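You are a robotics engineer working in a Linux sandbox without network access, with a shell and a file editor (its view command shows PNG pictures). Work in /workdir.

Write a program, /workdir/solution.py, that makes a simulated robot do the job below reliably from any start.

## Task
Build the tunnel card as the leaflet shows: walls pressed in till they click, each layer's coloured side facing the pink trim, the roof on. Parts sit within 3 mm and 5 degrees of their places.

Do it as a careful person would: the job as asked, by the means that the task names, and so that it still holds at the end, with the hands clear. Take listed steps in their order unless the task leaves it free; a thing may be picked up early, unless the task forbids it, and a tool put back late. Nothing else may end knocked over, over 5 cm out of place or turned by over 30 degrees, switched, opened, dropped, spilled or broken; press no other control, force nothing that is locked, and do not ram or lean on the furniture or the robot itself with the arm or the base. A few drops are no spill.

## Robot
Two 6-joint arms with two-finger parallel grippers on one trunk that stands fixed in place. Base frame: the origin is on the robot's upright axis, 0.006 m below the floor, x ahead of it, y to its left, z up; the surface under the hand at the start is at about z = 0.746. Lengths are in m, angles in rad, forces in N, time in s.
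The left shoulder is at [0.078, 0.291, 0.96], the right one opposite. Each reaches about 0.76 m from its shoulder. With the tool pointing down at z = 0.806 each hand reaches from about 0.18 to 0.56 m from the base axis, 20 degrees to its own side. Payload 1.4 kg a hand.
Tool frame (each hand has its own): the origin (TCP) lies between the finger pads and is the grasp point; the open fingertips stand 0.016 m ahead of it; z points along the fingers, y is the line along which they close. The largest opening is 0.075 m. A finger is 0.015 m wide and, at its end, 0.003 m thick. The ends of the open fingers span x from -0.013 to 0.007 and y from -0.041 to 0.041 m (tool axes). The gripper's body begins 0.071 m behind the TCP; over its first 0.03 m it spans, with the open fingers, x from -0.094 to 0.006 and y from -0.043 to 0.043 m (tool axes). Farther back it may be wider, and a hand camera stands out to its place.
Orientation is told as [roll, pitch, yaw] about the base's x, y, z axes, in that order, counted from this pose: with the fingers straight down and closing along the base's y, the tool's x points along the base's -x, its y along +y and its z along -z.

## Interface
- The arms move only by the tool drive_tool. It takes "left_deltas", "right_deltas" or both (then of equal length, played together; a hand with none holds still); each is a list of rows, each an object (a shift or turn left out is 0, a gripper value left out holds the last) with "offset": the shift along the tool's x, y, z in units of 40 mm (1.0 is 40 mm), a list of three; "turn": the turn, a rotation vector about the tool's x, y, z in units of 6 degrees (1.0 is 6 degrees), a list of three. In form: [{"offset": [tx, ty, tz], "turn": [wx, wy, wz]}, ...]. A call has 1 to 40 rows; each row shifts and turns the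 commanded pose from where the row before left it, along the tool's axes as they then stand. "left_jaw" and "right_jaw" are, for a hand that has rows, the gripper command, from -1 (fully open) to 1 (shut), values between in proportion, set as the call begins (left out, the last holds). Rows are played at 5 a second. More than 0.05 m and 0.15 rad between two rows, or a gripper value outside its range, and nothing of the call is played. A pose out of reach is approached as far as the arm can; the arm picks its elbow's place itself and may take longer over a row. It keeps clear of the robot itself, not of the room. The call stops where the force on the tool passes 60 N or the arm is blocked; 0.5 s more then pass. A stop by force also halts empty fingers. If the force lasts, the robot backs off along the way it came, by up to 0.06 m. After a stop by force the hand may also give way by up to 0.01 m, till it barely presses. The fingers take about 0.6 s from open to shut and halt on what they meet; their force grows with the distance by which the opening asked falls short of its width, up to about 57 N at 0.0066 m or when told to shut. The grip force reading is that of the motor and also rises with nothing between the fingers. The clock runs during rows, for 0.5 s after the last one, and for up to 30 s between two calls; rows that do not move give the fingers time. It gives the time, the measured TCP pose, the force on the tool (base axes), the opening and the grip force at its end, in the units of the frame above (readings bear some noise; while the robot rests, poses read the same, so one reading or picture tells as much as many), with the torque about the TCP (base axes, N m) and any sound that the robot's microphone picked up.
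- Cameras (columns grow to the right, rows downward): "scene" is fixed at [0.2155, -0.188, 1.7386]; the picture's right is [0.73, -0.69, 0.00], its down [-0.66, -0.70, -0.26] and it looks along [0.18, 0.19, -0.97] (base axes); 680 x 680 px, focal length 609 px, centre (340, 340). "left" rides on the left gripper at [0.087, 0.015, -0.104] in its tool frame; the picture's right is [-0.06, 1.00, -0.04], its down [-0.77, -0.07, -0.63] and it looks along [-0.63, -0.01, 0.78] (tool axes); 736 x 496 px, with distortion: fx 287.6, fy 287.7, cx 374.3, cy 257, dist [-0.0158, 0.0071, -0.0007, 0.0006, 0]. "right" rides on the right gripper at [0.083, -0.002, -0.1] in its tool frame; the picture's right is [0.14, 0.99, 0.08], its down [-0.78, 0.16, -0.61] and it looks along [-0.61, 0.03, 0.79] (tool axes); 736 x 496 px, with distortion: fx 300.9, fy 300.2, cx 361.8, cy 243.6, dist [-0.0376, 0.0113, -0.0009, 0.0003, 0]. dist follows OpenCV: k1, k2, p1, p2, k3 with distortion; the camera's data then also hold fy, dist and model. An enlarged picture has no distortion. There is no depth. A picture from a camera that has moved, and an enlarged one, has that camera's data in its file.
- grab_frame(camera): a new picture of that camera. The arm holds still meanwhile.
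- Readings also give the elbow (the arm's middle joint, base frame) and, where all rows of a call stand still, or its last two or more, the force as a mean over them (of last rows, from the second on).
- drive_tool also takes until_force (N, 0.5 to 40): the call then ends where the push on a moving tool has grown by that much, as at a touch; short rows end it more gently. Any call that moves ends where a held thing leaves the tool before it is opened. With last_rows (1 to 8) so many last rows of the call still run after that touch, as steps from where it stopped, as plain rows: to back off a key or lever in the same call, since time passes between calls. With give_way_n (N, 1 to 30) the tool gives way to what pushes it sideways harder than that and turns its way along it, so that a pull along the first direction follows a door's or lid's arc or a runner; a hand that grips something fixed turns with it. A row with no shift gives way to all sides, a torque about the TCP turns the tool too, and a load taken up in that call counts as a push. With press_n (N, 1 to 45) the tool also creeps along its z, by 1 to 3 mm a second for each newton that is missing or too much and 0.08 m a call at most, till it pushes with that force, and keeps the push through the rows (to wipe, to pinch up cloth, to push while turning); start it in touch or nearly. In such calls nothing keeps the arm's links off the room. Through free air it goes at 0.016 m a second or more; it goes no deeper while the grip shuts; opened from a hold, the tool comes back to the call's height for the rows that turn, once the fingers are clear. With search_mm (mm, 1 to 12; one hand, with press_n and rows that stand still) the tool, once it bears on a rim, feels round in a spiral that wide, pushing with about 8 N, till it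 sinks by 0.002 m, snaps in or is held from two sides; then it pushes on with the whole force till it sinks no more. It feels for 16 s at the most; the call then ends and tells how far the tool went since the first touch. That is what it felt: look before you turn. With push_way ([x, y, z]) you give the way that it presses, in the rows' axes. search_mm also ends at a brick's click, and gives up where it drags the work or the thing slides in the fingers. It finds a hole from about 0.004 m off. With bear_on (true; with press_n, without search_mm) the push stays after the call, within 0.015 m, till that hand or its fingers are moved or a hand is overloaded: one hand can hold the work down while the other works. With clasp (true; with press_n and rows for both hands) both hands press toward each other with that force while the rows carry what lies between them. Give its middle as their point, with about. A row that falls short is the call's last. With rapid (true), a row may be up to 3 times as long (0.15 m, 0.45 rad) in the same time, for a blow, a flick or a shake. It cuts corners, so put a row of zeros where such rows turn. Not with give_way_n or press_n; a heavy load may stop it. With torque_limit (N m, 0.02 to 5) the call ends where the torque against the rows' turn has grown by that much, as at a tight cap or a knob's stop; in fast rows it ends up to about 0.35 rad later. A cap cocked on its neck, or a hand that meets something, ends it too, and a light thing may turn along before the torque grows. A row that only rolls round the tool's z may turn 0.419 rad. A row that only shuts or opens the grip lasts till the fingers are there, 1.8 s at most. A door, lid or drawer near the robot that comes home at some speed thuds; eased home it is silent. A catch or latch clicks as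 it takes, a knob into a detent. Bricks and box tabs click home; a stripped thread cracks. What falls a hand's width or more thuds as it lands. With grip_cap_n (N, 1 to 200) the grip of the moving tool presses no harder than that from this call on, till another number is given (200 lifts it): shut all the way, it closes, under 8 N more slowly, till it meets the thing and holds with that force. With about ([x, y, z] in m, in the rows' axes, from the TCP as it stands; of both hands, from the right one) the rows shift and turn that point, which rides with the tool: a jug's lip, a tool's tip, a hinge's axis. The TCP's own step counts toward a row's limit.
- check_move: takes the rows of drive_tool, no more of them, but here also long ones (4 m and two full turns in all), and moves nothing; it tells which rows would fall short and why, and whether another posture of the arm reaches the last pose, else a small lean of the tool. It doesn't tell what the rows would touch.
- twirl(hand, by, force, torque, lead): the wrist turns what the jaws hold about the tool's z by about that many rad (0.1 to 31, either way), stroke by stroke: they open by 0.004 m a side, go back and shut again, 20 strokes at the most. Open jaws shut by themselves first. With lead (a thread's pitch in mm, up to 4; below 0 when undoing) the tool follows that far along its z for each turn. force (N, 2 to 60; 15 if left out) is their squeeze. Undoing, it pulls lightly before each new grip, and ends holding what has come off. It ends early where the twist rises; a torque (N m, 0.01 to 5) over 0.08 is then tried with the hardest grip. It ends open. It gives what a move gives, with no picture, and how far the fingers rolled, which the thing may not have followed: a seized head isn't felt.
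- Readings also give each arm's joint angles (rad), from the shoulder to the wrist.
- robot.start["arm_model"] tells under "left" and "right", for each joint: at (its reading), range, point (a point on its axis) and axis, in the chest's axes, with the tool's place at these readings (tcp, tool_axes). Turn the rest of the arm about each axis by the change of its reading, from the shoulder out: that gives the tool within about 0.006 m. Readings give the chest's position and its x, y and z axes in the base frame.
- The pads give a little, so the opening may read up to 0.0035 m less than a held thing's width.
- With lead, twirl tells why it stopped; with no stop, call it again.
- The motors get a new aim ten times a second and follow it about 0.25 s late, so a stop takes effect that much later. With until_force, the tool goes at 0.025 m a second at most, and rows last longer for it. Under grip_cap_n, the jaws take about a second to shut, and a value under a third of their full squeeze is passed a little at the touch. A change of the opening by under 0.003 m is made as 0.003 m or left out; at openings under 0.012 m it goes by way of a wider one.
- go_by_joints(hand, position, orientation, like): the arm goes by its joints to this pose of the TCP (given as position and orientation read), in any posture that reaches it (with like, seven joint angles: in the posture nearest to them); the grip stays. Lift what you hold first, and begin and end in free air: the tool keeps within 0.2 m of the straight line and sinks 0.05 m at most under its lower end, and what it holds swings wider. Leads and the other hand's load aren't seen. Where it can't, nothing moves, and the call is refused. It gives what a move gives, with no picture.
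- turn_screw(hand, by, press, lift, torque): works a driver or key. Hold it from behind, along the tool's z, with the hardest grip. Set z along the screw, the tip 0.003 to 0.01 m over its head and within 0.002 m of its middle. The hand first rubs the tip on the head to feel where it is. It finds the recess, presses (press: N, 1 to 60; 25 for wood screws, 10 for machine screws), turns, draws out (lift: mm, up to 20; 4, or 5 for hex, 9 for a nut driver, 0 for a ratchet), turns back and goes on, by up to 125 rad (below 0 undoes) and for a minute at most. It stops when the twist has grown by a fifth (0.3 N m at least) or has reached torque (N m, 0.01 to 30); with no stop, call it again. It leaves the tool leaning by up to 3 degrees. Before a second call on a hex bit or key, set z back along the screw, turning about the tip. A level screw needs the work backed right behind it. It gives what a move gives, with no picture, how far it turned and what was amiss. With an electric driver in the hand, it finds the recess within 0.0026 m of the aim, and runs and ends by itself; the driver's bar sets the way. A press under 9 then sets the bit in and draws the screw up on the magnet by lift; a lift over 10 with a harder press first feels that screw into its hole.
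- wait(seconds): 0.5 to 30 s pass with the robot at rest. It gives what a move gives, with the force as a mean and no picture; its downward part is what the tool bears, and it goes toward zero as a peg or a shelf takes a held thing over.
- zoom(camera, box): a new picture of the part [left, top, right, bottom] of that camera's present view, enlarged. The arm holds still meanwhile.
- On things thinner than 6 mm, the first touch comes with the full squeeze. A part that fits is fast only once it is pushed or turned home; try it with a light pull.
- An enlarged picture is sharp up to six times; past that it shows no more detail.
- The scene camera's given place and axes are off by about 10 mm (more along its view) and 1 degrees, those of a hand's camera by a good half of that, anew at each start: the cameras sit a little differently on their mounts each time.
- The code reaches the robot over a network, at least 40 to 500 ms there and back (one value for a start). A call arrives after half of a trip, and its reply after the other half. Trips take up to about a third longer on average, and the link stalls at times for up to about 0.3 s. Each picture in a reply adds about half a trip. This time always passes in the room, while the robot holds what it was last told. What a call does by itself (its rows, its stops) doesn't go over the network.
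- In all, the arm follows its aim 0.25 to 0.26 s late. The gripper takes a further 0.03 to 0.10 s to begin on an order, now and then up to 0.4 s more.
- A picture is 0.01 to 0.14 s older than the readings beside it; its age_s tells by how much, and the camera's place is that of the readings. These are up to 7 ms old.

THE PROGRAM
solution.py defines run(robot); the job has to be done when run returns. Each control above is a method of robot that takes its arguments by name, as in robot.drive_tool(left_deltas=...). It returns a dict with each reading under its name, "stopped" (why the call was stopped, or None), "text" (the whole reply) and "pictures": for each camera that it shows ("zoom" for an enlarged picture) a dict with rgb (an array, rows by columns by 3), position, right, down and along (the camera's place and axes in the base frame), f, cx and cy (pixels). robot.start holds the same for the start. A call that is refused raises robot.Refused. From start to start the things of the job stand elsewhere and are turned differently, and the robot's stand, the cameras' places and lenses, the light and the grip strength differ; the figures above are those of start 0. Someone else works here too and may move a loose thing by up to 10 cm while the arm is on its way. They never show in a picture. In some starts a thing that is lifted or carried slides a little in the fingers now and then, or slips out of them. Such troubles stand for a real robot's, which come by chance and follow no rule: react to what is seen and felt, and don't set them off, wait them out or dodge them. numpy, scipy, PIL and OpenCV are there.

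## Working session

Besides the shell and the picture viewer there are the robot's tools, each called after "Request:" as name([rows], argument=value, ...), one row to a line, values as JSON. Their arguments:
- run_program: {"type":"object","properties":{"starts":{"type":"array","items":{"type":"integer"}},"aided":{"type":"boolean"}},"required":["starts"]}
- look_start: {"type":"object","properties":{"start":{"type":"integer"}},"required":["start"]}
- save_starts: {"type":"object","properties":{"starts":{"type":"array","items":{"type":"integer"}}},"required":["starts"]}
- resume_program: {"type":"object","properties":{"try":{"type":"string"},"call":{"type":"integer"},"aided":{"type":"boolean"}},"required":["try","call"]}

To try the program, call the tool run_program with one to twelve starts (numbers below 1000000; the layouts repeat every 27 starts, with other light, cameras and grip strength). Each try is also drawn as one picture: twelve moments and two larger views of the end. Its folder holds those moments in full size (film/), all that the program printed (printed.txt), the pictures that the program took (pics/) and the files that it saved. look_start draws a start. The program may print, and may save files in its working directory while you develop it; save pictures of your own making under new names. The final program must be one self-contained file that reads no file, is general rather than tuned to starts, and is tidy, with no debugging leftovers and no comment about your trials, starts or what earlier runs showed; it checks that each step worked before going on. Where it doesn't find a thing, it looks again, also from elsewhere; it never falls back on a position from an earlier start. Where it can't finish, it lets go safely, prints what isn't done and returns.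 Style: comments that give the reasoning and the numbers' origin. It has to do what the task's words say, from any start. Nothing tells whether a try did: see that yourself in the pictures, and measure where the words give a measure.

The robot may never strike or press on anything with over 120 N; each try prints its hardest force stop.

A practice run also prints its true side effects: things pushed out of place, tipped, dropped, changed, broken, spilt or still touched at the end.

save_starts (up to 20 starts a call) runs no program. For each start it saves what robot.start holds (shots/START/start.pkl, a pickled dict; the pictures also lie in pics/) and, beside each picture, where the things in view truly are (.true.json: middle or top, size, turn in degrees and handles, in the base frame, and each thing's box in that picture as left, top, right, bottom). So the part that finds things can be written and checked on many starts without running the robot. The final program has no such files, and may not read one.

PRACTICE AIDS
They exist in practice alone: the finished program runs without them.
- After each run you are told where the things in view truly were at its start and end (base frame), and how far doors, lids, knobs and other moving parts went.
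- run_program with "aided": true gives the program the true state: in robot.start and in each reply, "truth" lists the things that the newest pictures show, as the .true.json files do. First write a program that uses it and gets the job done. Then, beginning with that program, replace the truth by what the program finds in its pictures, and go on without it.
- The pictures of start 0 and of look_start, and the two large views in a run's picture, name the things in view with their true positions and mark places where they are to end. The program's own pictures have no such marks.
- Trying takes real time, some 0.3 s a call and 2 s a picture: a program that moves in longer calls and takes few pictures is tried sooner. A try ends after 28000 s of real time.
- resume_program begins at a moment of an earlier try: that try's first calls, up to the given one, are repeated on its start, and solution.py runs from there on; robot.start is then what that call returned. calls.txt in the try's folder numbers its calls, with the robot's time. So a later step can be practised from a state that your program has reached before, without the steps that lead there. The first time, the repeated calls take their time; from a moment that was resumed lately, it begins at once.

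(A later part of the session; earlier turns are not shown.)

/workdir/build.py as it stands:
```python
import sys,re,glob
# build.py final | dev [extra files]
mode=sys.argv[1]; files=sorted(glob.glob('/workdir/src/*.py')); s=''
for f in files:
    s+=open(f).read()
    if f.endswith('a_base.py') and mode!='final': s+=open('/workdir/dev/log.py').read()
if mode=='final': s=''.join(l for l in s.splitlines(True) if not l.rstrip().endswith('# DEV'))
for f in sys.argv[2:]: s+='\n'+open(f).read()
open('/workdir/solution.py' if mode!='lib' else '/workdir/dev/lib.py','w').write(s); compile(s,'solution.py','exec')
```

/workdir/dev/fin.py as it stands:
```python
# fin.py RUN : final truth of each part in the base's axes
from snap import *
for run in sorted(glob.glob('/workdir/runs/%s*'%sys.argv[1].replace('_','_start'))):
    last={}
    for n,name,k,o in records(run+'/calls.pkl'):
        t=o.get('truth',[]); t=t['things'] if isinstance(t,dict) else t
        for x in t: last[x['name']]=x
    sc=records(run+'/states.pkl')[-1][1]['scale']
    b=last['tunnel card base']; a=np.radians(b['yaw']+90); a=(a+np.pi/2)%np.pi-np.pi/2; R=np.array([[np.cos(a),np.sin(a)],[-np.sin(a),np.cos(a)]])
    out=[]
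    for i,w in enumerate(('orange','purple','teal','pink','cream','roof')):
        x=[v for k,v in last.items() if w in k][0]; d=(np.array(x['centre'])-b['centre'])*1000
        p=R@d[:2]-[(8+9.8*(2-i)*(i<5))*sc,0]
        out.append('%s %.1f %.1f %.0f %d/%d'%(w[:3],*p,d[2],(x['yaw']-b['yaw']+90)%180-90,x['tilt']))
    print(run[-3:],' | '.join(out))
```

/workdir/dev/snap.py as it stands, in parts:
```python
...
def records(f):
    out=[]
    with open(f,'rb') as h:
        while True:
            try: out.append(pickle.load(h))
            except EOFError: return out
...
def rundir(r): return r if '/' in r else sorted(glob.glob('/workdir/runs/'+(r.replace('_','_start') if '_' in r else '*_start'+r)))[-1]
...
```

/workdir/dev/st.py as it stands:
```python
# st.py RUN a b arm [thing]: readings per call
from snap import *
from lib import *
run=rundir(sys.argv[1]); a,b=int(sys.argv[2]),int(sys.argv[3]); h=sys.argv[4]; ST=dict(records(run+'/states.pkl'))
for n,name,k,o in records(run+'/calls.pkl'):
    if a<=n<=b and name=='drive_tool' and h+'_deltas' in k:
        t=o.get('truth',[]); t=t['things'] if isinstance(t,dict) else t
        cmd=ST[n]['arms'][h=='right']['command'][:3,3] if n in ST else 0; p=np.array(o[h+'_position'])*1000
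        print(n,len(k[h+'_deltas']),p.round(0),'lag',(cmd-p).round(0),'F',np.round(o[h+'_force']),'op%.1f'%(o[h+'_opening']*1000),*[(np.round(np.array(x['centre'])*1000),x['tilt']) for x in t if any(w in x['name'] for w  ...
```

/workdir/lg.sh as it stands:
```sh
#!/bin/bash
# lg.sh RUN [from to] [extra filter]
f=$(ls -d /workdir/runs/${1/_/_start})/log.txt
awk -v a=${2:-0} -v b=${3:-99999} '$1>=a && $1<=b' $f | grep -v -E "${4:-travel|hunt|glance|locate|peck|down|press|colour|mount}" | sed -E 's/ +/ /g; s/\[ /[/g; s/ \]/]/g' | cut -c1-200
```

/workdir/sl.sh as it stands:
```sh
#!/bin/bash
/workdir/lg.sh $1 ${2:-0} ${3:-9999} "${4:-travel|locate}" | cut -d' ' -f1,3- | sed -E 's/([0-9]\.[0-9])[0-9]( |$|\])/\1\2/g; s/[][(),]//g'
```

Request:
run_program(starts=[68,70,72,78,65,74,76,54,62,75,66,80], aided=true)

```text
start 68: the program ran to its end; ended at 681 s after 447 calls; force stops 0; side effects: none; picture: runs/047_start68/film.png
truly, at the start (base frame, m): orange sky layer middle [0.449, -0.263, 0.786], turned -90.0 degrees; purple hill layer middle [0.607, 0.101, 0.779], turned -90.0 degrees; teal tree layer middle [0.44, 0.1, 0.781], turned -90.0 degrees; pink tulip layer middle [0.529, -0.263, 0.785], turned -90.0 degrees; cream window layer middle [0.522, 0.1, 0.787], turned -90.0 degrees; tunnel card roof middle [0.605, -0.302, 0.757], turned -65.0 degrees; white grooved wall middle [0.539, 0.22, 0.793], turned 90.0 degrees; white grooved wall middle [0.496, -0.355, 0.793], turned 93.0 degrees; tunnel card base middle [0.524, -0.081, 0.749], turned -90.0 degrees; blue project board middle [0.522, -0.081, 0.748], turned -90.0 degrees
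truly, at the end (base frame, m): orange sky layer middle [0.528, -0.072, 0.798], turned -87.0 degrees; purple hill layer middle [0.518, -0.072, 0.791], turned -87.0 degrees; teal tree layer middle [0.509, -0.072, 0.793], turned -87.0 degrees; pink tulip layer middle [0.499, -0.073, 0.796], turned -87.0 degrees; cream window layer middle [0.49, -0.074, 0.798], turned -87.0 degrees; tunnel card roof middle [0.508, -0.072, 0.848], turned 93.0 degrees; white grooved wall middle [0.506, -0.013, 0.797], turned 93.0 degrees; white grooved wall middle [0.512, -0.133, 0.797], turned 93.0 degrees; tunnel card base middle [0.501, -0.073, 0.749], turned -87.0 degrees; blue project board middle [0.499, -0.075, 0.748], turned -87.0 degrees
Setback: the purple layer has been moved.
Setback: the cream layer has been moved.
The tunnel card is built.

start 70: the program ran to its end; ended at 684 s after 420 calls; force stops 1, the hardest at 67 N; side effects: none; picture: runs/047_start70/film.png
truly, at the start (base frame, m): orange sky layer middle [0.435, -0.304, 0.802], turned -95.0 degrees; purple hill layer middle [0.631, 0.058, 0.794], turned -95.0 degrees; teal tree layer middle [0.459, 0.072, 0.797], turned -95.0 degrees; pink tulip layer middle [0.517, -0.31, 0.8], turned -95.0 degrees; cream window layer middle [0.541, 0.065, 0.802], turned -95.0 degrees; tunnel card roof middle [0.602, -0.372, 0.771], turned 105.0 degrees; white grooved wall middle [0.572, 0.186, 0.809], turned 85.0 degrees; white grooved wall middle [0.463, -0.43, 0.809], turned 85.0 degrees; beech feed block middle [0.492, 0.633, 0.776], turned -114.0 degrees
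truly, at the end (base frame, m): orange sky layer middle [0.544, -0.104, 0.813], turned -94.0 degrees; purple hill layer middle [0.535, -0.103, 0.806], turned -94.0 degrees; teal tree layer middle [0.526, -0.102, 0.809], turned -94.0 degrees; pink tulip layer middle [0.515, -0.102, 0.812], turned -94.0 degrees; cream window layer middle [0.506, -0.101, 0.814], turned -94.0 degrees; tunnel card roof middle [0.545, -0.11, 0.871], turned -100.0 degrees; white grooved wall middle [0.529, -0.04, 0.813], turned 86.0 degrees; white grooved wall middle [0.52, -0.164, 0.813], turned 86.0 degrees; blue project board middle [0.506, -0.116, 0.762], turned -92.0 degrees; tunnel card base middle [0.517, -0.102, 0.763], turned -94.0 degrees
Setback: the teal layer has been moved.
Setback: the right arm was stopped in row 3 (right hand): the force on the tool passed its limit at 67 N (the readings are from after the stop); the commanded pose is now the measured one.
Setback: the roof is not to be seen in the fingers.
Setback: the roof is not to be seen in the fingers.
Setback: the roof is not to be seen in the fingers.
Setback: the roof is not to be seen in the fingers.
Not built in: roof

start 72: the program ran to its end; ended at 678 s after 419 calls; force stops 0; side effects: none; picture: runs/047_start72/film.png
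truly, at the start (base frame, m): orange sky layer middle [0.459, -0.114, 0.798], turned -85.0 degrees; purple hill layer middle [0.588, 0.261, 0.791], turned -85.0 degrees; teal tree layer middle [0.423, 0.246, 0.794], turned -85.0 degrees; pink tulip layer middle [0.541, -0.106, 0.797], turned -85.0 degrees; cream window layer middle [0.502, 0.253, 0.799], turned -85.0 degrees; tunnel card roof middle [0.625, -0.15, 0.769], turned 97.0 degrees; white grooved wall middle [0.511, 0.373, 0.806], turned 95.0 degrees; white grooved wall middle [0.524, -0.204, 0.806], turned 82.0 degrees; tunnel card base middle [0.521, 0.073, 0.761], turned -85.0 degrees; blue project board middle [0.519, 0.073, 0.76], turned -85.0 degrees
truly, at the end (base frame, m): orange sky layer middle [0.526, 0.073, 0.81], turned -82.0 degrees; purple hill layer middle [0.517, 0.072, 0.803], turned -82.0 degrees; teal tree layer middle [0.507, 0.071, 0.805], turned -82.0 degrees; pink tulip layer middle [0.498, 0.07, 0.808], turned -82.0 degrees; cream window layer middle [0.489, 0.069, 0.81], turned -82.0 degrees; tunnel card roof middle [0.508, 0.072, 0.859], turned 98.0 degrees; white grooved wall middle [0.499, 0.131, 0.809], turned 98.0 degrees; white grooved wall middle [0.515, 0.012, 0.809], turned 97.0 degrees; tunnel card base middle [0.5, 0.07, 0.761], turned -82.0 degrees; blue project board middle [0.498, 0.07, 0.76], turned -82.0 degrees
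Setback: the cream layer has been moved.
The tunnel card is built.

start 78: the program ran to its end; ended at 521 s after 357 calls; force stops 0; side effects: none; picture: runs/047_start78/film.png
truly, at the start (base frame, m): orange sky layer middle [0.414, -0.203, 0.8], turned -93.0 degrees; purple hill layer middle [0.602, 0.166, 0.792], turned -93.0 degrees; teal tree layer middle [0.428, 0.174, 0.795], turned -93.0 degrees; pink tulip layer middle [0.5, -0.207, 0.799], turned -93.0 degrees; cream window layer middle [0.511, 0.17, 0.801], turned -93.0 degrees; tunnel card roof middle [0.596, -0.242, 0.769], turned -139.0 degrees; white grooved wall middle [0.538, 0.292, 0.807], turned 87.0 degrees; white grooved wall middle [0.462, -0.301, 0.807], turned -87.0 degrees; tunnel card base middle [0.506, -0.019, 0.761], turned -93.0 degrees; blue project board middle [0.504, -0.018, 0.76], turned -93.0 degrees
truly, at the end (base frame, m): orange sky layer middle [0.504, -0.02, 0.812], turned -89.0 degrees; purple hill layer middle [0.494, -0.019, 0.804], turned -89.0 degrees; teal tree layer middle [0.487, -0.019, 0.807], turned -91.0 degrees; pink tulip layer middle [0.487, -0.205, 0.799], turned -90.0 degrees; cream window layer middle [0.478, 0.172, 0.801], turned -90.0 degrees; tunnel card roof middle [0.584, -0.235, 0.769], turned -136.0 degrees; white grooved wall middle [0.483, 0.042, 0.811], turned 92.0 degrees; white grooved wall middle [0.486, -0.083, 0.811], turned -89.0 degrees; tunnel card base middle [0.476, -0.02, 0.761], turned -89.0 degrees; blue project board middle [0.481, -0.017, 0.76], turned -90.0 degrees; tunnel card leaflet middle [0.775, 0.02, 0.88], turned -92.0 degrees
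Setback: the teal layer is not in its place.
er
    seek(cell, part)
    ~~~~^^^^^^^^^^^^
  File "solution.py", line 1174, in seek
    if found < 0.6: raise ValueError('lost')  # DEV
                    ^^^^^^^^^^^^^^^^^^^^^^^^
ValueError: lost

start 65: the program ran to its end; ended at 508 s after 344 calls; force stops 0; side effects: none; picture: runs/047_start65/film.png
truly, at the start (base frame, m): orange sky layer middle [0.395, -0.132, 0.791], turned -89.0 degrees; purple hill layer middle [0.556, 0.245, 0.784], turned -89.0 degrees; teal tree layer middle [0.384, 0.242, 0.786], turned -89.0 degrees; pink tulip layer middle [0.478, -0.13, 0.79], turned -89.0 degrees; cream window layer middle [0.469, 0.243, 0.792], turned -89.0 degrees; tunnel card roof middle [0.574, -0.179, 0.76], turned -68.0 degrees; white grooved wall middle [0.486, 0.366, 0.798], turned 91.0 degrees; white grooved wall middle [0.436, -0.254, 0.798], turned 91.0 degrees; tunnel card base middle [0.472, 0.056, 0.753], turned -89.0 degrees; blue project board middle [0.47, 0.056, 0.752], turned -89.0 degrees
truly, at the end (base frame, m): orange sky layer middle [0.476, 0.048, 0.802], turned -94.0 degrees; purple hill layer middle [0.466, 0.049, 0.795], turned -94.0 degrees; teal tree layer middle [0.456, 0.05, 0.798], turned -94.0 degrees; pink tulip layer middle [0.447, 0.051, 0.801], turned -94.0 degrees; cream window layer middle [0.437, 0.051, 0.803], turned -94.0 degrees; tunnel card roof middle [0.456, 0.049, 0.854], turned 86.0 degrees; white grooved wall middle [0.46, 0.111, 0.802], turned 86.0 degrees; white grooved wall middle [0.451, -0.012, 0.802], turned 86.0 degrees; tunnel card base middle [0.448, 0.05, 0.753], turned -94.0 degrees; blue project board middle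 [0.447, 0.054, 0.752], turned -92.0 degrees
The tunnel card is built.

start 74: the program ran to its end; ended at 703 s after 434 calls; force stops 0; side effects: none; picture: runs/047_start74/film.png
truly, at the start (base frame, m): orange sky layer middle [0.419, -0.248, 0.799], turned -87.0 degrees; purple hill layer middle [0.565, 0.135, 0.792], turned -87.0 degrees; teal tree layer middle [0.393, 0.125, 0.794], turned -87.0 degrees; pink tulip layer middle [0.503, -0.243, 0.798], turned -87.0 degrees; cream window layer middle [0.478, 0.13, 0.8], turned -87.0 degrees; tunnel card roof middle [0.593, -0.267, 0.769], turned -87.0 degrees; white grooved wall middle [0.489, 0.254, 0.807], turned 93.0 degrees; white grooved wall middle [0.466, -0.369, 0.807], turned 93.0 degrees; tunnel card base middle [0.489, -0.057, 0.761], turned -87.0 degrees; blue project board middle [0.487, -0.057, 0.76], turned -87.0 degrees
truly, at the end (base frame, m): orange sky layer middle [0.5, -0.056, 0.811], turned -91.0 degrees; purple hill layer middle [0.491, -0.056, 0.804], turned -91.0 degrees; teal tree layer middle [0.481, -0.056, 0.806], turned -91.0 degrees; pink tulip layer middle [0.472, -0.055, 0.81], turned -91.0 degrees; cream window layer middle [0.462, -0.055, 0.812], turned -91.0 degrees; tunnel card roof middle [0.481, -0.057, 0.862], turned -91.0 degrees; white grooved wall middle [0.482, 0.006, 0.811], turned 89.0 degrees; white grooved wall middle [0.48, -0.118, 0.811], turned 89.0 degrees; tunnel card base middle [0.473, -0.056, 0.761], turned -91.0 degrees; blue project board middle [0.468, -0.059, 0.76], turned -89.0 degrees
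The tunnel card is built.

start 76: the program ran to its end; ended at 690 s after 412 calls; force stops 0; side effects: none; picture: runs/047_start76/film.png
truly, at the start (base frame, m): orange sky layer middle [0.411, -0.312, 0.788], turned -90.0 degrees; purple hill layer middle [0.576, 0.062, 0.781], turned -90.0 degrees; teal tree layer middle [0.404, 0.061, 0.783], turned -90.0 degrees; pink tulip layer middle [0.495, -0.312, 0.787], turned -90.0 degrees; cream window layer middle [0.488, 0.061, 0.789], turned -90.0 degrees; tunnel card roof middle [0.583, -0.341, 0.758], turned -90.0 degrees; white grooved wall middle [0.507, 0.184, 0.796], turned 90.0 degrees; white grooved wall middle [0.451, -0.435, 0.796], turned 90.0 degrees; tunnel card base middle [0.491, -0.125, 0.75], turned -90.0 degrees; blue project board middle [0.489, -0.125, 0.749], turned -90.0 degrees
truly, at the end (base frame, m): orange sky layer middle [0.517, -0.124, 0.8], turned -86.0 degrees; purple hill layer middle [0.507, -0.124, 0.793], turned -86.0 degrees; teal tree layer middle [0.497, -0.124, 0.795], turned -86.0 degrees; pink tulip layer middle [0.488, -0.125, 0.799], turned -86.0 degrees; cream window layer middle [0.478, -0.125, 0.801], turned -86.0 degrees; tunnel card roof middle [0.498, -0.125, 0.851], turned 94.0 degrees; white grooved wall middle [0.493, -0.063, 0.8], turned 94.0 degrees; white grooved wall middle [0.502, -0.186, 0.8], turned 93.0 degrees; tunnel card base middle [0.49, -0.125, 0.75], turned -86.0 degrees; blue project board middle [0.489, -0.125, 0.749], turned -90.0 degrees
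The tunnel card is built.

start 54: the program ran to its end; ended at 492 s after 353 calls; force stops 0; side effects: none; picture: runs/047_start54/film.png
truly, at the start (base frame, m): orange sky layer middle [0.38, -0.215, 0.797], turned -94.0 degrees; purple hill layer middle [0.57, 0.143, 0.79], turned -94.0 degrees; teal tree layer middle [0.4, 0.155, 0.793], turned -94.0 degrees; pink tulip layer middle [0.461, -0.22, 0.796], turned -94.0 degrees; cream window layer middle [0.483, 0.149, 0.798], turned -94.0 degrees; tunnel card roof middle [0.549, -0.272, 0.767], turned 83.0 degrees; white grooved wall middle [0.511, 0.269, 0.805], turned 86.0 degrees; white grooved wall middle [0.409, -0.339, 0.805], turned 86.0 degrees; tunnel card base middle [0.472, -0.036, 0.76], turned -94.0 degrees; blue project board middle [0.47, -0.035, 0.759], turned -94.0 degrees
truly, at the end (base frame, m): orange sky layer middle [0.499, -0.038, 0.809], turned -94.0 degrees; purple hill layer middle [0.489, -0.037, 0.802], turned -94.0 degrees; teal tree layer middle [0.48, -0.036, 0.804], turned -94.0 degrees; pink tulip layer middle [0.47, -0.035, 0.808], turned -94.0 degrees; cream window layer middle [0.461, -0.035, 0.81], turned -94.0 degrees; tunnel card roof middle [0.479, -0.036, 0.86], turned 86.0 degrees; white grooved wall middle [0.484, 0.025, 0.809], turned 86.0 degrees; white grooved wall middle [0.475, -0.098, 0.809], turned 86.0 degrees; tunnel card base middle [0.472, -0.036, 0.76], turned -94.0 degrees; blue project board middle [0.47, -0.035, 0.759], turned -94.0 degrees
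The tunnel card is built.

start 62: the program ran to its end; ended at 469 s after 307 calls; force stops 0; side effects: none; picture: runs/047_start62/film.png
truly, at the start (base frame, m): orange sky layer middle [0.405, -0.31, 0.797], turned -92.0 degrees; purple hill layer middle [0.592, 0.062, 0.79], turned -92.0 degrees; teal tree layer middle [0.417, 0.07, 0.792], turned -92.0 degrees; pink tulip layer middle [0.49, -0.314, 0.796], turned -92.0 degrees; cream window layer middle [0.502, 0.066, 0.798], turned -93.0 degrees; tunnel card roof middle [0.589, -0.345, 0.766], turned -129.0 degrees; white grooved wall middle [0.527, 0.19, 0.805], turned 88.0 degrees; white grooved wall middle [0.44, -0.437, 0.805], turned 88.0 degrees; tunnel card base middle [0.496, -0.124, 0.758], turned -92.0 degrees; blue project board middle [0.494, -0.124, 0.757], turned -92.0 degrees; beech feed block middle [0.493, 0.598, 0.771], turned -116.0 degrees; black bearing clamp middle [0.471, 0.739, 0.753], turned -89.0 degrees; black hand wheel middle [0.602, 0.633, 0.788], turned -91.0 degrees; silver bearing block middle [0.473, 0.789, 0.764], turned -92.0 degrees
truly, at the end (base frame, m): orange sky layer middle [0.523, -0.127, 0.809], turned -92.0 degrees; purple hill layer middle [0.514, -0.126, 0.802], turned -92.0 degrees; teal tree layer middle [0.505, -0.126, 0.804], turned -93.0 degrees; pink tulip layer middle [0.494, -0.125, 0.808], turned -92.0 degrees; cream window layer middle [0.484, -0.125, 0.81], turned -92.0 degrees; tunnel card roof middle [0.505, -0.127, 0.861], turned -92.0 degrees; white grooved wall middle [0.507, -0.063, 0.809], turned 87.0 degrees; white grooved wall middle [0.501, -0.189, 0.809], turned 88.0 degrees; tunnel card base middle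 [0.496, -0.126, 0.758], turned -92.0 degrees; blue project board middle [0.494, -0.124, 0.757], turned -92.0 degrees; beech feed block middle [0.493, 0.598, 0.771], turned -116.0 degrees
The tunnel card is built.

start 75: the program ran to its end; ended at 353 s after 209 calls; force stops 0; side effects: none; picture: runs/047_start75/film.png
truly, at the start (base frame, m): orange sky layer middle [0.393, -0.326, 0.789], turned -89.0 degrees; purple hill layer middle [0.558, 0.05, 0.781], turned -89.0 degrees; teal tree layer middle [0.386, 0.048, 0.784], turned -89.0 degrees; pink tulip layer middle [0.479, -0.325, 0.787], turned -89.0 degrees; cream window layer middle [0.468, 0.049, 0.789], turned -89.0 degrees; tunnel card roof middle [0.56, -0.366, 0.758], turned -68.0 degrees; white grooved wall middle [0.487, 0.172, 0.796], turned 91.0 degrees; white grooved wall middle [0.436, -0.449, 0.796], turned 91.0 degrees; tunnel card base middle [0.474, -0.138, 0.75], turned -89.0 degrees; blue project board middle [0.472, -0.138, 0.749], turned -89.0 degrees
truly, at the end (base frame, m): orange sky layer middle [0.501, -0.137, 0.8], turned -88.0 degrees; purple hill layer middle [0.491, -0.137, 0.793], turned -88.0 degrees; teal tree layer middle [0.385, 0.047, 0.798], turned -90.0 degrees; pink tulip layer middle [0.479, -0.325, 0.787], turned -89.0 degrees; cream window layer middle [0.468, 0.049, 0.789], turned -89.0 degrees; tunnel card roof middle [0.56, -0.366, 0.758], turned -68.0 degrees; white grooved wall middle [0.48, -0.075, 0.8], turned 91.0 degrees; white grooved wall middle [0.483, -0.199, 0.8], turned 91.0 degrees; tunnel card base middle [0.474, -0.137, 0.75], turned -89.0 degrees; blue project board middle [0.472, -0.138, 0.749], turned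 -89.0 degrees
Setback: the purple layer sticks in its stand.
Setback: the teal layer sticks in its stand.
er
    seek(cell, part)
    ~~~~^^^^^^^^^^^^
  File "solution.py", line 1174, in seek
    if found < 0.6: raise ValueError('lost')  # DEV
                    ^^^^^^^^^^^^^^^^^^^^^^^^
ValueError: lost

start 66: the program ran to its end; ended at 424 s after 310 calls; force stops 0; side effects: none; picture: runs/047_start66/film.png
truly, at the start (base frame, m): orange sky layer middle [0.361, -0.2, 0.791], turned -96.0 degrees; purple hill layer middle [0.561, 0.148, 0.784], turned -96.0 degrees; teal tree layer middle [0.393, 0.165, 0.786], turned -96.0 degrees; pink tulip layer middle [0.444, -0.208, 0.79], turned -96.0 degrees; cream window layer middle [0.473, 0.157, 0.792], turned -95.0 degrees; tunnel card roof middle [0.537, -0.25, 0.761], turned 73.0 degrees; white grooved wall middle [0.506, 0.274, 0.798], turned 84.0 degrees; white grooved wall middle [0.373, -0.322, 0.798], turned 83.0 degrees; tunnel card base middle [0.459, -0.026, 0.754], turned -96.0 degrees; blue project board middle [0.457, -0.025, 0.753], turned -96.0 degrees
truly, at the end (base frame, m): orange sky layer middle [0.485, -0.03, 0.802], turned -96.0 degrees; purple hill layer middle [0.476, -0.029, 0.795], turned -96.0 degrees; teal tree layer middle [0.466, -0.027, 0.798], turned -96.0 degrees; pink tulip layer middle [0.457, -0.027, 0.801], turned -95.0 degrees; cream window layer middle [0.447, -0.026, 0.803], turned -96.0 degrees; tunnel card roof middle [0.467, -0.027, 0.853], turned 85.0 degrees; white grooved wall middle [0.472, 0.033, 0.802], turned 84.0 degrees; white grooved wall middle [0.46, -0.088, 0.802], turned 84.0 degrees; tunnel card base middle [0.458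, -0.027, 0.754], turned -96.0 degrees; blue project board middle [0.457, -0.025, 0.753], turned -96.0 degrees
The tunnel card is built.

start 80: the program ran to its end; ended at 507 s after 324 calls; force stops 0; side effects: none; picture: runs/047_start80/film.png
truly, at the start (base frame, m): orange sky layer middle [0.446, -0.106, 0.796], turned -84.0 degrees; purple hill layer middle [0.564, 0.268, 0.789], turned -84.0 degrees; teal tree layer middle [0.4, 0.249, 0.792], turned -84.0 degrees; pink tulip layer middle [0.525, -0.097, 0.795], turned -84.0 degrees; cream window layer middle [0.481, 0.258, 0.797], turned -84.0 degrees; tunnel card roof middle [0.622, -0.123, 0.767], turned 65.0 degrees; white grooved wall middle [0.485, 0.377, 0.804], turned 96.0 degrees; white grooved wall middle [0.496, -0.219, 0.804], turned 96.0 degrees; tunnel card base middle [0.502, 0.08, 0.76], turned -84.0 degrees; blue project board middle [0.5, 0.08, 0.759], turned -84.0 degrees
truly, at the end (base frame, m): orange sky layer middle [0.528, 0.082, 0.808], turned -85.0 degrees; purple hill layer middle [0.519, 0.082, 0.801], turned -85.0 degrees; teal tree layer middle [0.51, 0.081, 0.803], turned -85.0 degrees; pink tulip layer middle [0.5, 0.08, 0.806], turned -85.0 degrees; cream window layer middle [0.491, 0.079, 0.808], turned -85.0 degrees; tunnel card roof middle [0.51, 0.08, 0.857], turned 95.0 degrees; white grooved wall middle [0.504, 0.139, 0.807], turned 96.0 degrees; white grooved wall middle [0.515, 0.021, 0.807], turned 95.0 degrees; tunnel card base middle [0.502, 0.08, 0.76], turned -85.0 degrees; blue project board middle [0.5, 0.08, 0.759], turned -84.0 degrees
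The tunnel card is built.
```

```bash
cd /workdir; python3 dev/sum.py 047 | cut -c1-700; cd dev; python3 fin.py 047; cd ..; grep -h BOW runs/047_*/log.txt | awk '{ if ($6>1.3||$6<-1.3) printf "%s:%s:%.1f ", $1,$4,$6}'
```

```text
54 lef:0 P39/4/1 rig:0 P30/2/1 ora:0 pur:0 tea:1 p226(0.93 0.2 -0.7 51.7 -1.4 0.6 -0.2) loosen pin:0 p269(0.92 0.1 -0.8 50.0 -1.2 0.7 -0.2) loosen cre:0 roo:0 P6/2/0
62 lef:0 P15/2/1 rig:0 P27/1/1 ora:0 pur:0 tea:0 pin:0 cre:1 roo:0 P6/1/0
65 lef:0 P36/4/1 w77(0.83 -3 -0 -0 -0 0 -0) rig:0 P30/1/1 ora:0 w145(0.77 0 -3 1 0 -0 -0) pur:0 tea:0 p200(0.94 0.4 0.3 33.3 0.8 -0.4 -0.3) loosen pin:0 cre:0 wide315(0.432) roo:0 P6/3/0
66 lef:0 P12/1/1 rig:0 P9/1/1 ora:1 pur:0 tea:0 pin:0 cre:0 roo:0 P6/1/0
68 wide10(0.424) lef:1 P33/3/1 rig:0 P24/1/1 ora:0 !194<purple layer has been moved> w214(0.65 -0 -1 -0 0 0 0) pur:0 w262(0.70 -4 -1 1 1 0 1) tea:1 w324(0.30 -1 0 -1 -1 0 6) w344(0.33 2 -4 5 -2 -1 -1) pin:2 !371<cream layer has been moved> cre:0 roo:0 P6/0/0
70 wide10(0.42) lef:0 P9/2/1 rig:0 P6/1/1 ora:0 pur:0 !194<teal layer has been moved> tea:1 w264(0.66 1 4 -0 1 -1 0) pin:1 cre:1 !342<right arm was stopped in row 3> w364(0.92 -0 -1 3 -0 -0 0) w369(0.94 -0 0 -2 5 0 0) w372(0.86 0 -0 4 1 0 0) w378(0.74 -0 -0 1 1 4 1) w384(0.86 -0 1 0 0 5 1) w392(0.23 -1 -1 -1 1 0 0) !392<roof is not to be seen in> w398(0.29 -1 -0 -3 4 0 0) w400(0.30 -0 1 -1 -1 0 1) !400<roof is not to be seen in> w406(0.28 0 -1 -3 4 0 0) w408(0.30 0 6 -1 0 -1 1) !408<roof is not to be seen in> w414(0.29 0 1 -0 4 -0 0) w416(0.26 1 -0 -1 1 -1 1) !416<roof is not to be seen in>
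72 lef:0 P39/4/1 rig:0 P36/4/1 w135(0.57 3 1 -2 1 -2 0) ora:1 pur:1 tea:0 pin:0 !313<cream layer has been moved> w353(0.88 -1 3 1 0 1 0) cre:1 roo:0 P6/1/0
74 lef:0 P12/1/1 rig:0 P9/0/1 ora:0 pur:0 p166(0.57 -0.4 0.3 70.3 -1.9 1.3 -0.4) loosen p180(0.61 -0.6 0.1 69.9 -1.2 1.4 -0.4) loosen p205(0.82 -0.7 -0.2 69.4 -0.1 2.0 -0.4) loosen tea:0 w296(0.90 1 3 0 -0 -0 0) pin:0 cre:1 w411(0.92 -0 3 -7 1 -0 0) roo:0 P6/1/0
75 lef:0 P6/1/1 rig:1 P6/1/1 ora:0 !150<purple layer sticks in its stand> pur:0 !200<teal layer sticks in its stand> EXC209
76 lef:0 P36/3/1 rig:0 P21/1/1 ora:2 wide164(0.144) wide172(0.368) w172(0.60 -0 -8 2 -0 0 -0) w193(0.73 2 -0 1 1 -2 0) pur:2 tea:1 pin:0 cre:0 wide381(0.197) w391(0.91 0 9 -0 0 -0 -0) roo:0 P6/2/0
78 lef:1 P24/1/1 rig:0 P39/4/1 ora:0 pur:1 tea:0 p288(0.93 0.1 -0.3 2.6 0.0 0.0 -0.0) p336(0.44 2.7 0.0 3.2 0.2 2.7 -2.3) !336<teal layer is not in its place> p349(0.49 0.7 0.5 9.5 0.8 -0.5 -1.6) EXC357
80 lef:0 P33/3/1 rig:0 P36/5/1 ora:0 pur:0 p171(0.94 0.1 0.6 89.9 -0.5 2.1 -0.1) loosen tea:1 pin:0 cre:0 roo:0 P6/2/0
t54 ora 0.1 -0.1 49 0/0 | pur -0.3 0.2 42 0/0 | tea 0.2 0.6 44 0/0 | pin -0.3 0.9 48 0/0 | cre 0.3 0.2 50 0/0 | roo -0.8 0.5 100 0/0
t62 ora -0.6 -0.1 51 0/0 | pur 0.2 0.6 44 0/0 | tea 1.0 0.3 46 -1/0 | pin -0.2 0.9 50 0/0 | cre -0.4 0.6 52 0/0 | roo 1.0 -0.7 103 0/0
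t65 ora 0.8 -0.0 49 0/0 | pur 0.4 0.3 42 0/0 | tea 0.1 0.6 45 0/0 | pin 0.7 0.9 48 0/0 | cre 0.4 0.2 50 0/0 | roo 0.1 -0.4 101 0/0
t66 ora 0.6 -0.2 48 0/0 | pur 1.0 -0.1 41 0/0 | tea 0.3 0.8 44 0/0 | pin 0.7 -0.1 47 1/0 | cre 0.1 -0.2 49 0/0 | roo 1.2 0.9 99 1/0
t68 ora 0.6 -0.4 49 0/0 | pur -0.0 0.1 42 0/0 | tea 0.4 0.6 44 0/0 | pin -0.3 0.1 47 0/0 | cre 0.1 -0.4 49 0/0 | roo -0.6 0.6 99 0/0
t70 ora -0.4 -0.1 50 0/0 | pur 0.3 0.3 43 0/0 | tea 1.0 0.6 46 0/0 | pin -0.2 -0.1 49 0/0 | cre 0.5 0.2 51 0/0 | roo 20.5 -6.0 108 -6/0
t72 ora -0.2 -0.6 49 0/0 | pur 0.1 -0.4 42 0/0 | tea -0.6 0.0 44 0/0 | pin -0.3 0.3 47 0/0 | cre 0.0 0.5 49 0/0 | roo 0.6 0.9 98 0/0
t74 ora -0.2 0.5 50 0/0 | pur 0.4 0.3 43 0/0 | tea 0.1 0.1 45 0/0 | pin 0.8 1.0 49 0/0 | cre 0.4 0.8 51 0/0 | roo 0.1 -0.9 101 0/0
t75 ora -0.3 -0.5 50 1/0 | pur -0.6 -0.3 43 1/0 | tea -93.7 185.5 48 -1/13 | pin 3.5 -188.1 37 0/0 | cre 8.7 186.1 39 0/3 | roo 74.1 -230.5 8 21/0
t76 ora -0.2 -0.9 50 0/0 | pur -0.5 -0.2 43 0/0 | tea -0.8 0.5 45 0/0 | pin -0.2 0.1 49 0/0 | cre -0.6 0.8 51 0/0 | roo 0.1 -0.6 101 0/0
t78 ora 0.6 -0.5 51 0/0 | pur 0.3 0.7 43 0/0 | tea 3.1 0.8 46 -2/1 | pin 9.6 -185.2 38 -1/0 | cre 16.9 191.9 40 -1/3 | roo 96.3 -216.9 8 -47/0
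t80 ora -0.0 -0.3 48 0/0 | pur 0.3 0.5 41 0/0 | tea 0.5 0.3 43 0/0 | pin -0.3 0.2 46 0/0 | cre -0.1 -0.0 48 0/0 | roo 0.4 -0.7 97 0/0
285:teal:1.6 299:teal:1.6 266:teal:3.5 276:teal:1.5 295:teal:2.0 267:teal:2.3 288:teal:3.2 306:teal:3.5 321:teal:3.5 
```

```bash
cd /workdir; ./sl.sh 047_78 255 350 "locate|scan|travel|peck|glance"; ./sl.sh 047_75 138 210 "locate|scan|travel|peck|glance|hunt|watch"; cd dev; python3 st.py 047_75 141 150 left purple;  python3 st.py 047_75 192 200 right teal
```

```text
259 watch teal layer 0.958 0.0 -0.1 -2.8 0.0 -0.5 0.5 slid 0.1 -0.9 0.5 0.1 -0.4 -0.3 base 0.0 -1.1 -1.3
259 IN teal layer 0
267 BOW teal layer 2.257
267 PLACED teal layer 0.878 0.0 -0.1 -0.2 0. -0. -0.0 base 0.2 -1.5 -1.4
274 STROKE 11 30 112|t40 to89 -1.4 42.7 87.2 -0.6 0.3 1.6
280 PINCH 1.9 -0.8 0.6 87.5 5.6 1.0 0.0
288 BOW teal layer 3.221
288 PLACED teal layer 0.928 0.0 -0.3 2.5 0. 0. -0.0 base -2.4 -1.8 -0.4
295 STROKE 7 32 114|t30 to90 -0.2 42.4 83.9 5.3 3.4 0.2
298 PINCH 1.9 0.4 0.0 88.1 -6.2 -2.0 0.6
306 BOW teal layer 3.533
306 PLACED teal layer 0.935 0.0 -0.2 0.4 0. -0. -0.0 base -7.1 -4.1 1.3
314 STROKE 2 30 114|t30 to91 -1.5 44.2 92.9 5.8 1.5 10.1
321 BOW teal layer 3.535
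321 PLACED teal layer 0.935 0.0 -0.2 0.2 -0. 0. -0.0 base -7.0 -4.0 1.3
329 TEXT 'heard: pop' None
329 STROKE 2 30 114|t30 to91 2.5 45.5 92.6 4.8 2.2 8.4
330 TEXT 'heard: snap' None
336 PLACED teal layer 0.437 2.7 0. 3.2 0.1 2.7 -2.3 base -7.0 -3.9 1.3
336 TROUBLE the teal layer is not in its place
349 PLACED teal layer 0.489 0.6 0.4 9.5 0.8 -0.5 -1.6 base -7.0 -4. 1.3
139 BOW orange layer 0.333
139 PLACED orange layer 0.933 -0.0 -0.2 0.2 -0. -0. 0. base 0.0 1.0 0.7
139 plan purple layer 5.797 right 0 0 81|t58 to90
146 closed 2.3 0.6 -0.4 -0.1 0.1 0.1 -0.0
150 TROUBLE the purple layer sticks in its stand
159 plan purple layer 6.132 left 0 0 81|t58 to-90
165 closed 2.3 0.6 0.3 1.3 0.1 -0.2 -0.1
183 IN purple layer 0
189 BOW purple layer 0.266
189 PLACED purple layer 0.904 0.1 0.1 -0.1 0. -0. 0.0 base 0.2 1.0 0.7
189 plan teal layer 3.588 right 0 0 81|t18 to90
196 closed 2.3 0.0 0.0 0.9 -0.0 -0.2 0.0
200 TROUBLE the teal layer sticks in its stand
209 Traceback most recent call last:
193 8 [386.  61. 818.] lag [-2.  1. 11.] F [-2. -1.  1.] op22.8 (array([386.,  48., 784.]), 0)
194 2 [384.  63. 823.] lag [-2.  0. 15.] F [-1. -2. -2.] op22.8 (array([386.,  48., 784.]), 0)
195 2 [384.  62. 828.] lag [-3.  1. 15.] F [ 2.  2. -2.] op22.8 (array([386.,  48., 784.]), 0)
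196 4 [383.  63. 828.] lag [-2.  0. 15.] F [ 0.  0. -0.] op2.3 (array([386.,  48., 784.]), 1)
197 6 [386.  62. 841.] lag [-2.  0. 16.] F [ 1. -0. -3.] op2.3 (array([387.,  48., 796.]), 2)
198 4 [394.  63. 823.] lag [-11.  -1.   6.] F [ 1. -1.  8.] op2.3 (array([392.,  49., 782.]), 30)
199 4 [396.  64. 824.] lag [-13.  -1.   5.] F [-0. -0.  2.] op11.4 (array([391.,  49., 784.]), 9)
200 9 [397.  54. 866.] lag [-2. -0. 16.] F [ 3.  5. -2.] op11.4 (array([390.,  53., 801.]), 10)
```

```bash
cd /workdir/dev; export OMP_NUM_THREADS=1; python3 st.py 047_78 268 300 right teal "card base" | sed 's/array//g; s/  */ /g'; python3 st.py 047_75 0 150 right zzz | awk '{printf "%s:", $1; s=$0; sub(/.*lag /,"",s); sub(/ F.*/,"",s); gsub(/[ .]+/," ",s); printf "%s ", s}'; python3 snap.py 047_78 | tr ')' '\n' | grep "placed teal" | tr '\n' ' '
```

```text
268 5 [490. 24. 906.] lag [ 1. -0. -4.] F [ 1. -1. 2.] op9.9 (([492., -18., 807.]), 0) (([483., -18., 761.]), 0)
269 5 [490. 24. 885.] lag [ 1. 0. -1.] F [-8. -3. 0.] op9.9 (([492., -18., 807.]), 0) (([483., -18., 761.]), 0)
271 2 [492. 24. 884.] lag [-0. -1. -3.] F [-7. -2. -1.] op9.9 (([492., -18., 807.]), 0) (([483., -18., 761.]), 0)
272 2 [491. 24. 883.] lag [-0. -1. -4.] F [-5. -3. -0.] op9.9 (([492., -18., 807.]), 0) (([483., -18., 761.]), 0)
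273 2 [490. 24. 882.] lag [ 0. -1. -3.] F [-4. -1. 1.] op9.9 (([492., -18., 807.]), 0) (([483., -18., 761.]), 0)
274 4 [490. 23. 873.] lag [ 1. -1. -3.] F [-1. 0. 2.] op9.9 (([492., -18., 807.]), 0) (([483., -18., 761.]), 0)
275 12 [491. -22. 867.] lag [1. 0. 1.] F [ 6. 3. -0.] op9.9 (([492., -18., 807.]), 0) (([483., -18., 761.]), 0)
276 2 [491. -20. 870.] lag [ 1. -0. 2.] F [ 1. 0. -2.] op9.9 (([492., -18., 807.]), 0) (([483., -18., 761.]), 0)
277 2 [492. -20. 872.] lag [ 0. -0. 1.] F [-0. 0. -2.] op9.9 (([492., -18., 807.]), 0) (([483., -18., 761.]), 0)
278 2 [491. -21. 871.] lag [0. 1. 1.] F [6. 3. 1.] op9.9 (([492., -18., 807.]), 0) (([483., -18., 761.]), 0)
279 2 [490. -21. 871.] lag [0. 1. 1.] F [ 6. 2. -0.] op9.9 (([492., -18., 807.]), 0) (([483., -18., 761.]), 0)
280 4 [490. -20. 872.] lag [ 0. -0. 1.] F [6. 1. 0.] op1.9 (([489., -18., 807.]), 0) (([481., -18., 761.]), 0)
281 4 [490. -19. 872.] lag [ 1. -1. 0.] F [-3. -1. -1.] op7.7 (([489., -18., 807.]), 0) (([481., -18., 761.]), 0)
282 8 [491. -20. 903.] lag [-0. -1. 1.] F [ 1. -1. -2.] op7.7 (([489., -18., 807.]), 0) (([481., -18., 761.]), 0)
289 3 [488. 29. 905.] lag [-0. -1. -3.] F [-7. -4. 0.] op7.7 (([489., -18., 807.]), 0) (([481., -18., 761.]), 0)
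290 5 [486. 28. 885.] lag [ 1. -1. -2.] F [2. 1. 2.] op7.7 (([489., -18., 807.]), 0) (([481., -18., 761.]), 0)
292 2 [488. 27. 884.] lag [ 1. -1. -2.] F [-2. -2. 1.] op7.7 (([489., -18., 807.]), 0) (([481., -18., 761.]), 0)
293 2 [488. 27. 884.] lag [ 0. -0. -3.] F [-0. 1. 2.] op7.7 (([489., -18., 807.]), 0) (([481., -18., 761.]), 0)
294 2 [488. 28. 882.] lag [ 0. -0. -2.] F [1. 0. 2.] op7.7 (([489., -18., 807.]), 0) (([481., -18., 761.]), 0)
295 4 [488. 27. 871.] lag [-0. 0. 1.] F [5. 3. 0.] op7.7 (([488., -18., 807.]), 0) (([481., -18., 761.]), 0)
296 12 [487. -16. 872.] lag [ 1. -0. 1.] F [ 7. 3. -0.] op7.7 (([487., -20., 807.]), 1) (([479., -21., 761.]), 0)
297 2 [488. -16. 873.] lag [ 1. -1. 1.] F [ 0. 1. -2.] op7.7 (([487., -20., 807.]), 1) (([479., -21., 761.]), 0)
298 4 [489. -16. 874.] lag [-0. -0. -0.] F [-6. -2. 1.] op1.9 (([484., -20., 807.]), 0) (([476., -21., 762.]), 0)
299 4 [488. -17. 873.] lag [1. 0. 1.] F [7. 3. 1.] op7.7 (([484., -20., 807.]), 0) (([476., -21., 761.]), 0)
300 8 [488. -16. 905.] lag [-0. -1. 0.] F [ 1. 1. -1.] op7.7 (([484., -20., 807.]), 0) (([476., -21., 761.]), 0)
4:[-1 0 -0 ] 16:[-1 1 1 ] 18:[-1 -1 -1 ] 20:[ 0 0 -1 ] 22:[-0 -1 1 ] 24:[-1 -0 -1 ] 26:[-1 -1 0 ] 27:[-1 -1 0 ] 36:[ 0 1 -1 ] 65:[ 1 -0 -2 ] 67:[-0 -1 -2 ] 68:[-0 -1 -2 ] 69:[-1 -1 -1 ] 70:[-1 -0 2 ] 71:[ 0 -1 0 ] 75:[-0 -1 -2 ] 78:[-0 -2 -1 ] 79:[-0 -1 -1 ] 80:[ 0 -1 -2 ] 81:[ 0 -1 -2 ] 82:[-0 -1 -3 ] 83:[-0 -1 -5 ] 84:[-0 -1 -6 ] 85:[-1 -1 -1 ] 86:[-1 -2 1 ] 87:[-1 -1 -0 ] 90:[ 0 -1 1 ] 91:[ 1 -1 1 ] 92:[ 0 -1 0 ] 93:[ 0 -2 1 ] 94:[ 1 -2 0 ] 95:[ 0 -2 -1 ] 96:[-0 -1 -1 ] 97:[ 0 -1 -0 ] 100:[ 1 -1 -2 ] 101:[ 3 -0 -4 ] 102:[-1 -1 0 ] 103:[-1 -0 -0 ] 104:[-1 -0 1 ] 110:[ 0 -1 -1 ] 112:[ 0 -2 -1 ] 113:[ 1 -2 -0 ] 114:[ 0 -1 -1 ] 115:[-1 -1 1 ] 116:[-5 -1 -2 ] 120:[ 0 -0 2 ] 123:[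 0 0 -0 ] 124:[-0 0 -2 ] 125:[-1 0 -1 ] 126:[-1 0 -1 ] 127:[-1 1 -1 ] 128:[-1 0 1 ] 129:[-0 1 1 ] 130:[-0 1 1 ] 131:[-1 1 1 ] 134:[-1 1 1 ] 135:[-15 -4 10 ] 141:[-1 0 13 ] 143:[-2 1 12 ] 144:[-1 -0 16 ] 145:[-2 0 15 ] 146:[-2 0 15 ] 147:[-1 1 16 ] 148:[-7 -1 4 ] 149:[-7 -1 4 ] 150:[-2 0 15 ] , (32, 'placed teal layer', 267 , (33, 'placed teal layer', 288 , (34, 'placed teal layer', 306 , (35, 'placed teal layer', 321 , (36, 'placed teal layer', 336 , (37, 'placed teal layer', 349 
```

```bash
cd /workdir/dev; export OMP_NUM_THREADS=1; python3 - <<'E'
from snap import *
C={c[0]:c for c in records(rundir('047_75')+'/calls.pkl')}
print([l for l in C[135][3]['text'].split('\n') if 'left' not in l], C[135][3].keys())
E
python3 snap.py 047_78 32 33 -raw -c 2 -v 0 1
```

```text
['time: 217.7', 'right_position: [0.5182, -0.1272, 0.9745]', 'right_orientation: [0.127, -0.023, -1.567]', 'right_force: [-12.7, -4.2, -6.2]', 'right_wrist_torque: [0.2, -0.65, 0.05]', 'right_opening: 0.0114', 'right_grasp_force: 0.0', 'right_joint angles: [0.295, 0.777, 0.0, 0.77, 1.478, 1.628, 1.857]', 'right_elbow: [0.256, -0.2409, 1.148]', 'right hand out of reach, approached as far as the arm can: row 7 (row 7: joint 4 at its end (1 is at the shoulder); short by 0.006 m and 0.0 rad)', "right joints allow a turn about the tool's z of: [0.175, 0.0]", 'chest position: [-0.0, -0.0003, 0.9601]', 'chest axes: [[1.0, 0.0, 0.0], [0.0, 1.0, 0.0], [0.0, 0.0, 1.0]]'] dict_keys(['stopped', 'text', 'time', 'left_position', 'left_orientation', 'left_force', 'left_wrist_torque', 'left_opening', 'left_grasp_force', 'left_joint angles', 'left_elbow', 'right_position', 'right_orientation', 'right_force', 'right_wrist_torque', 'right_opening', 'right_grasp_force', 'right_joint angles', 'right_elbow', 'right hand out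 of reach, approached as far as the arm can', "right joints allow a turn about the tool's z of", 'chest position', 'chest axes', 'truth'])
```

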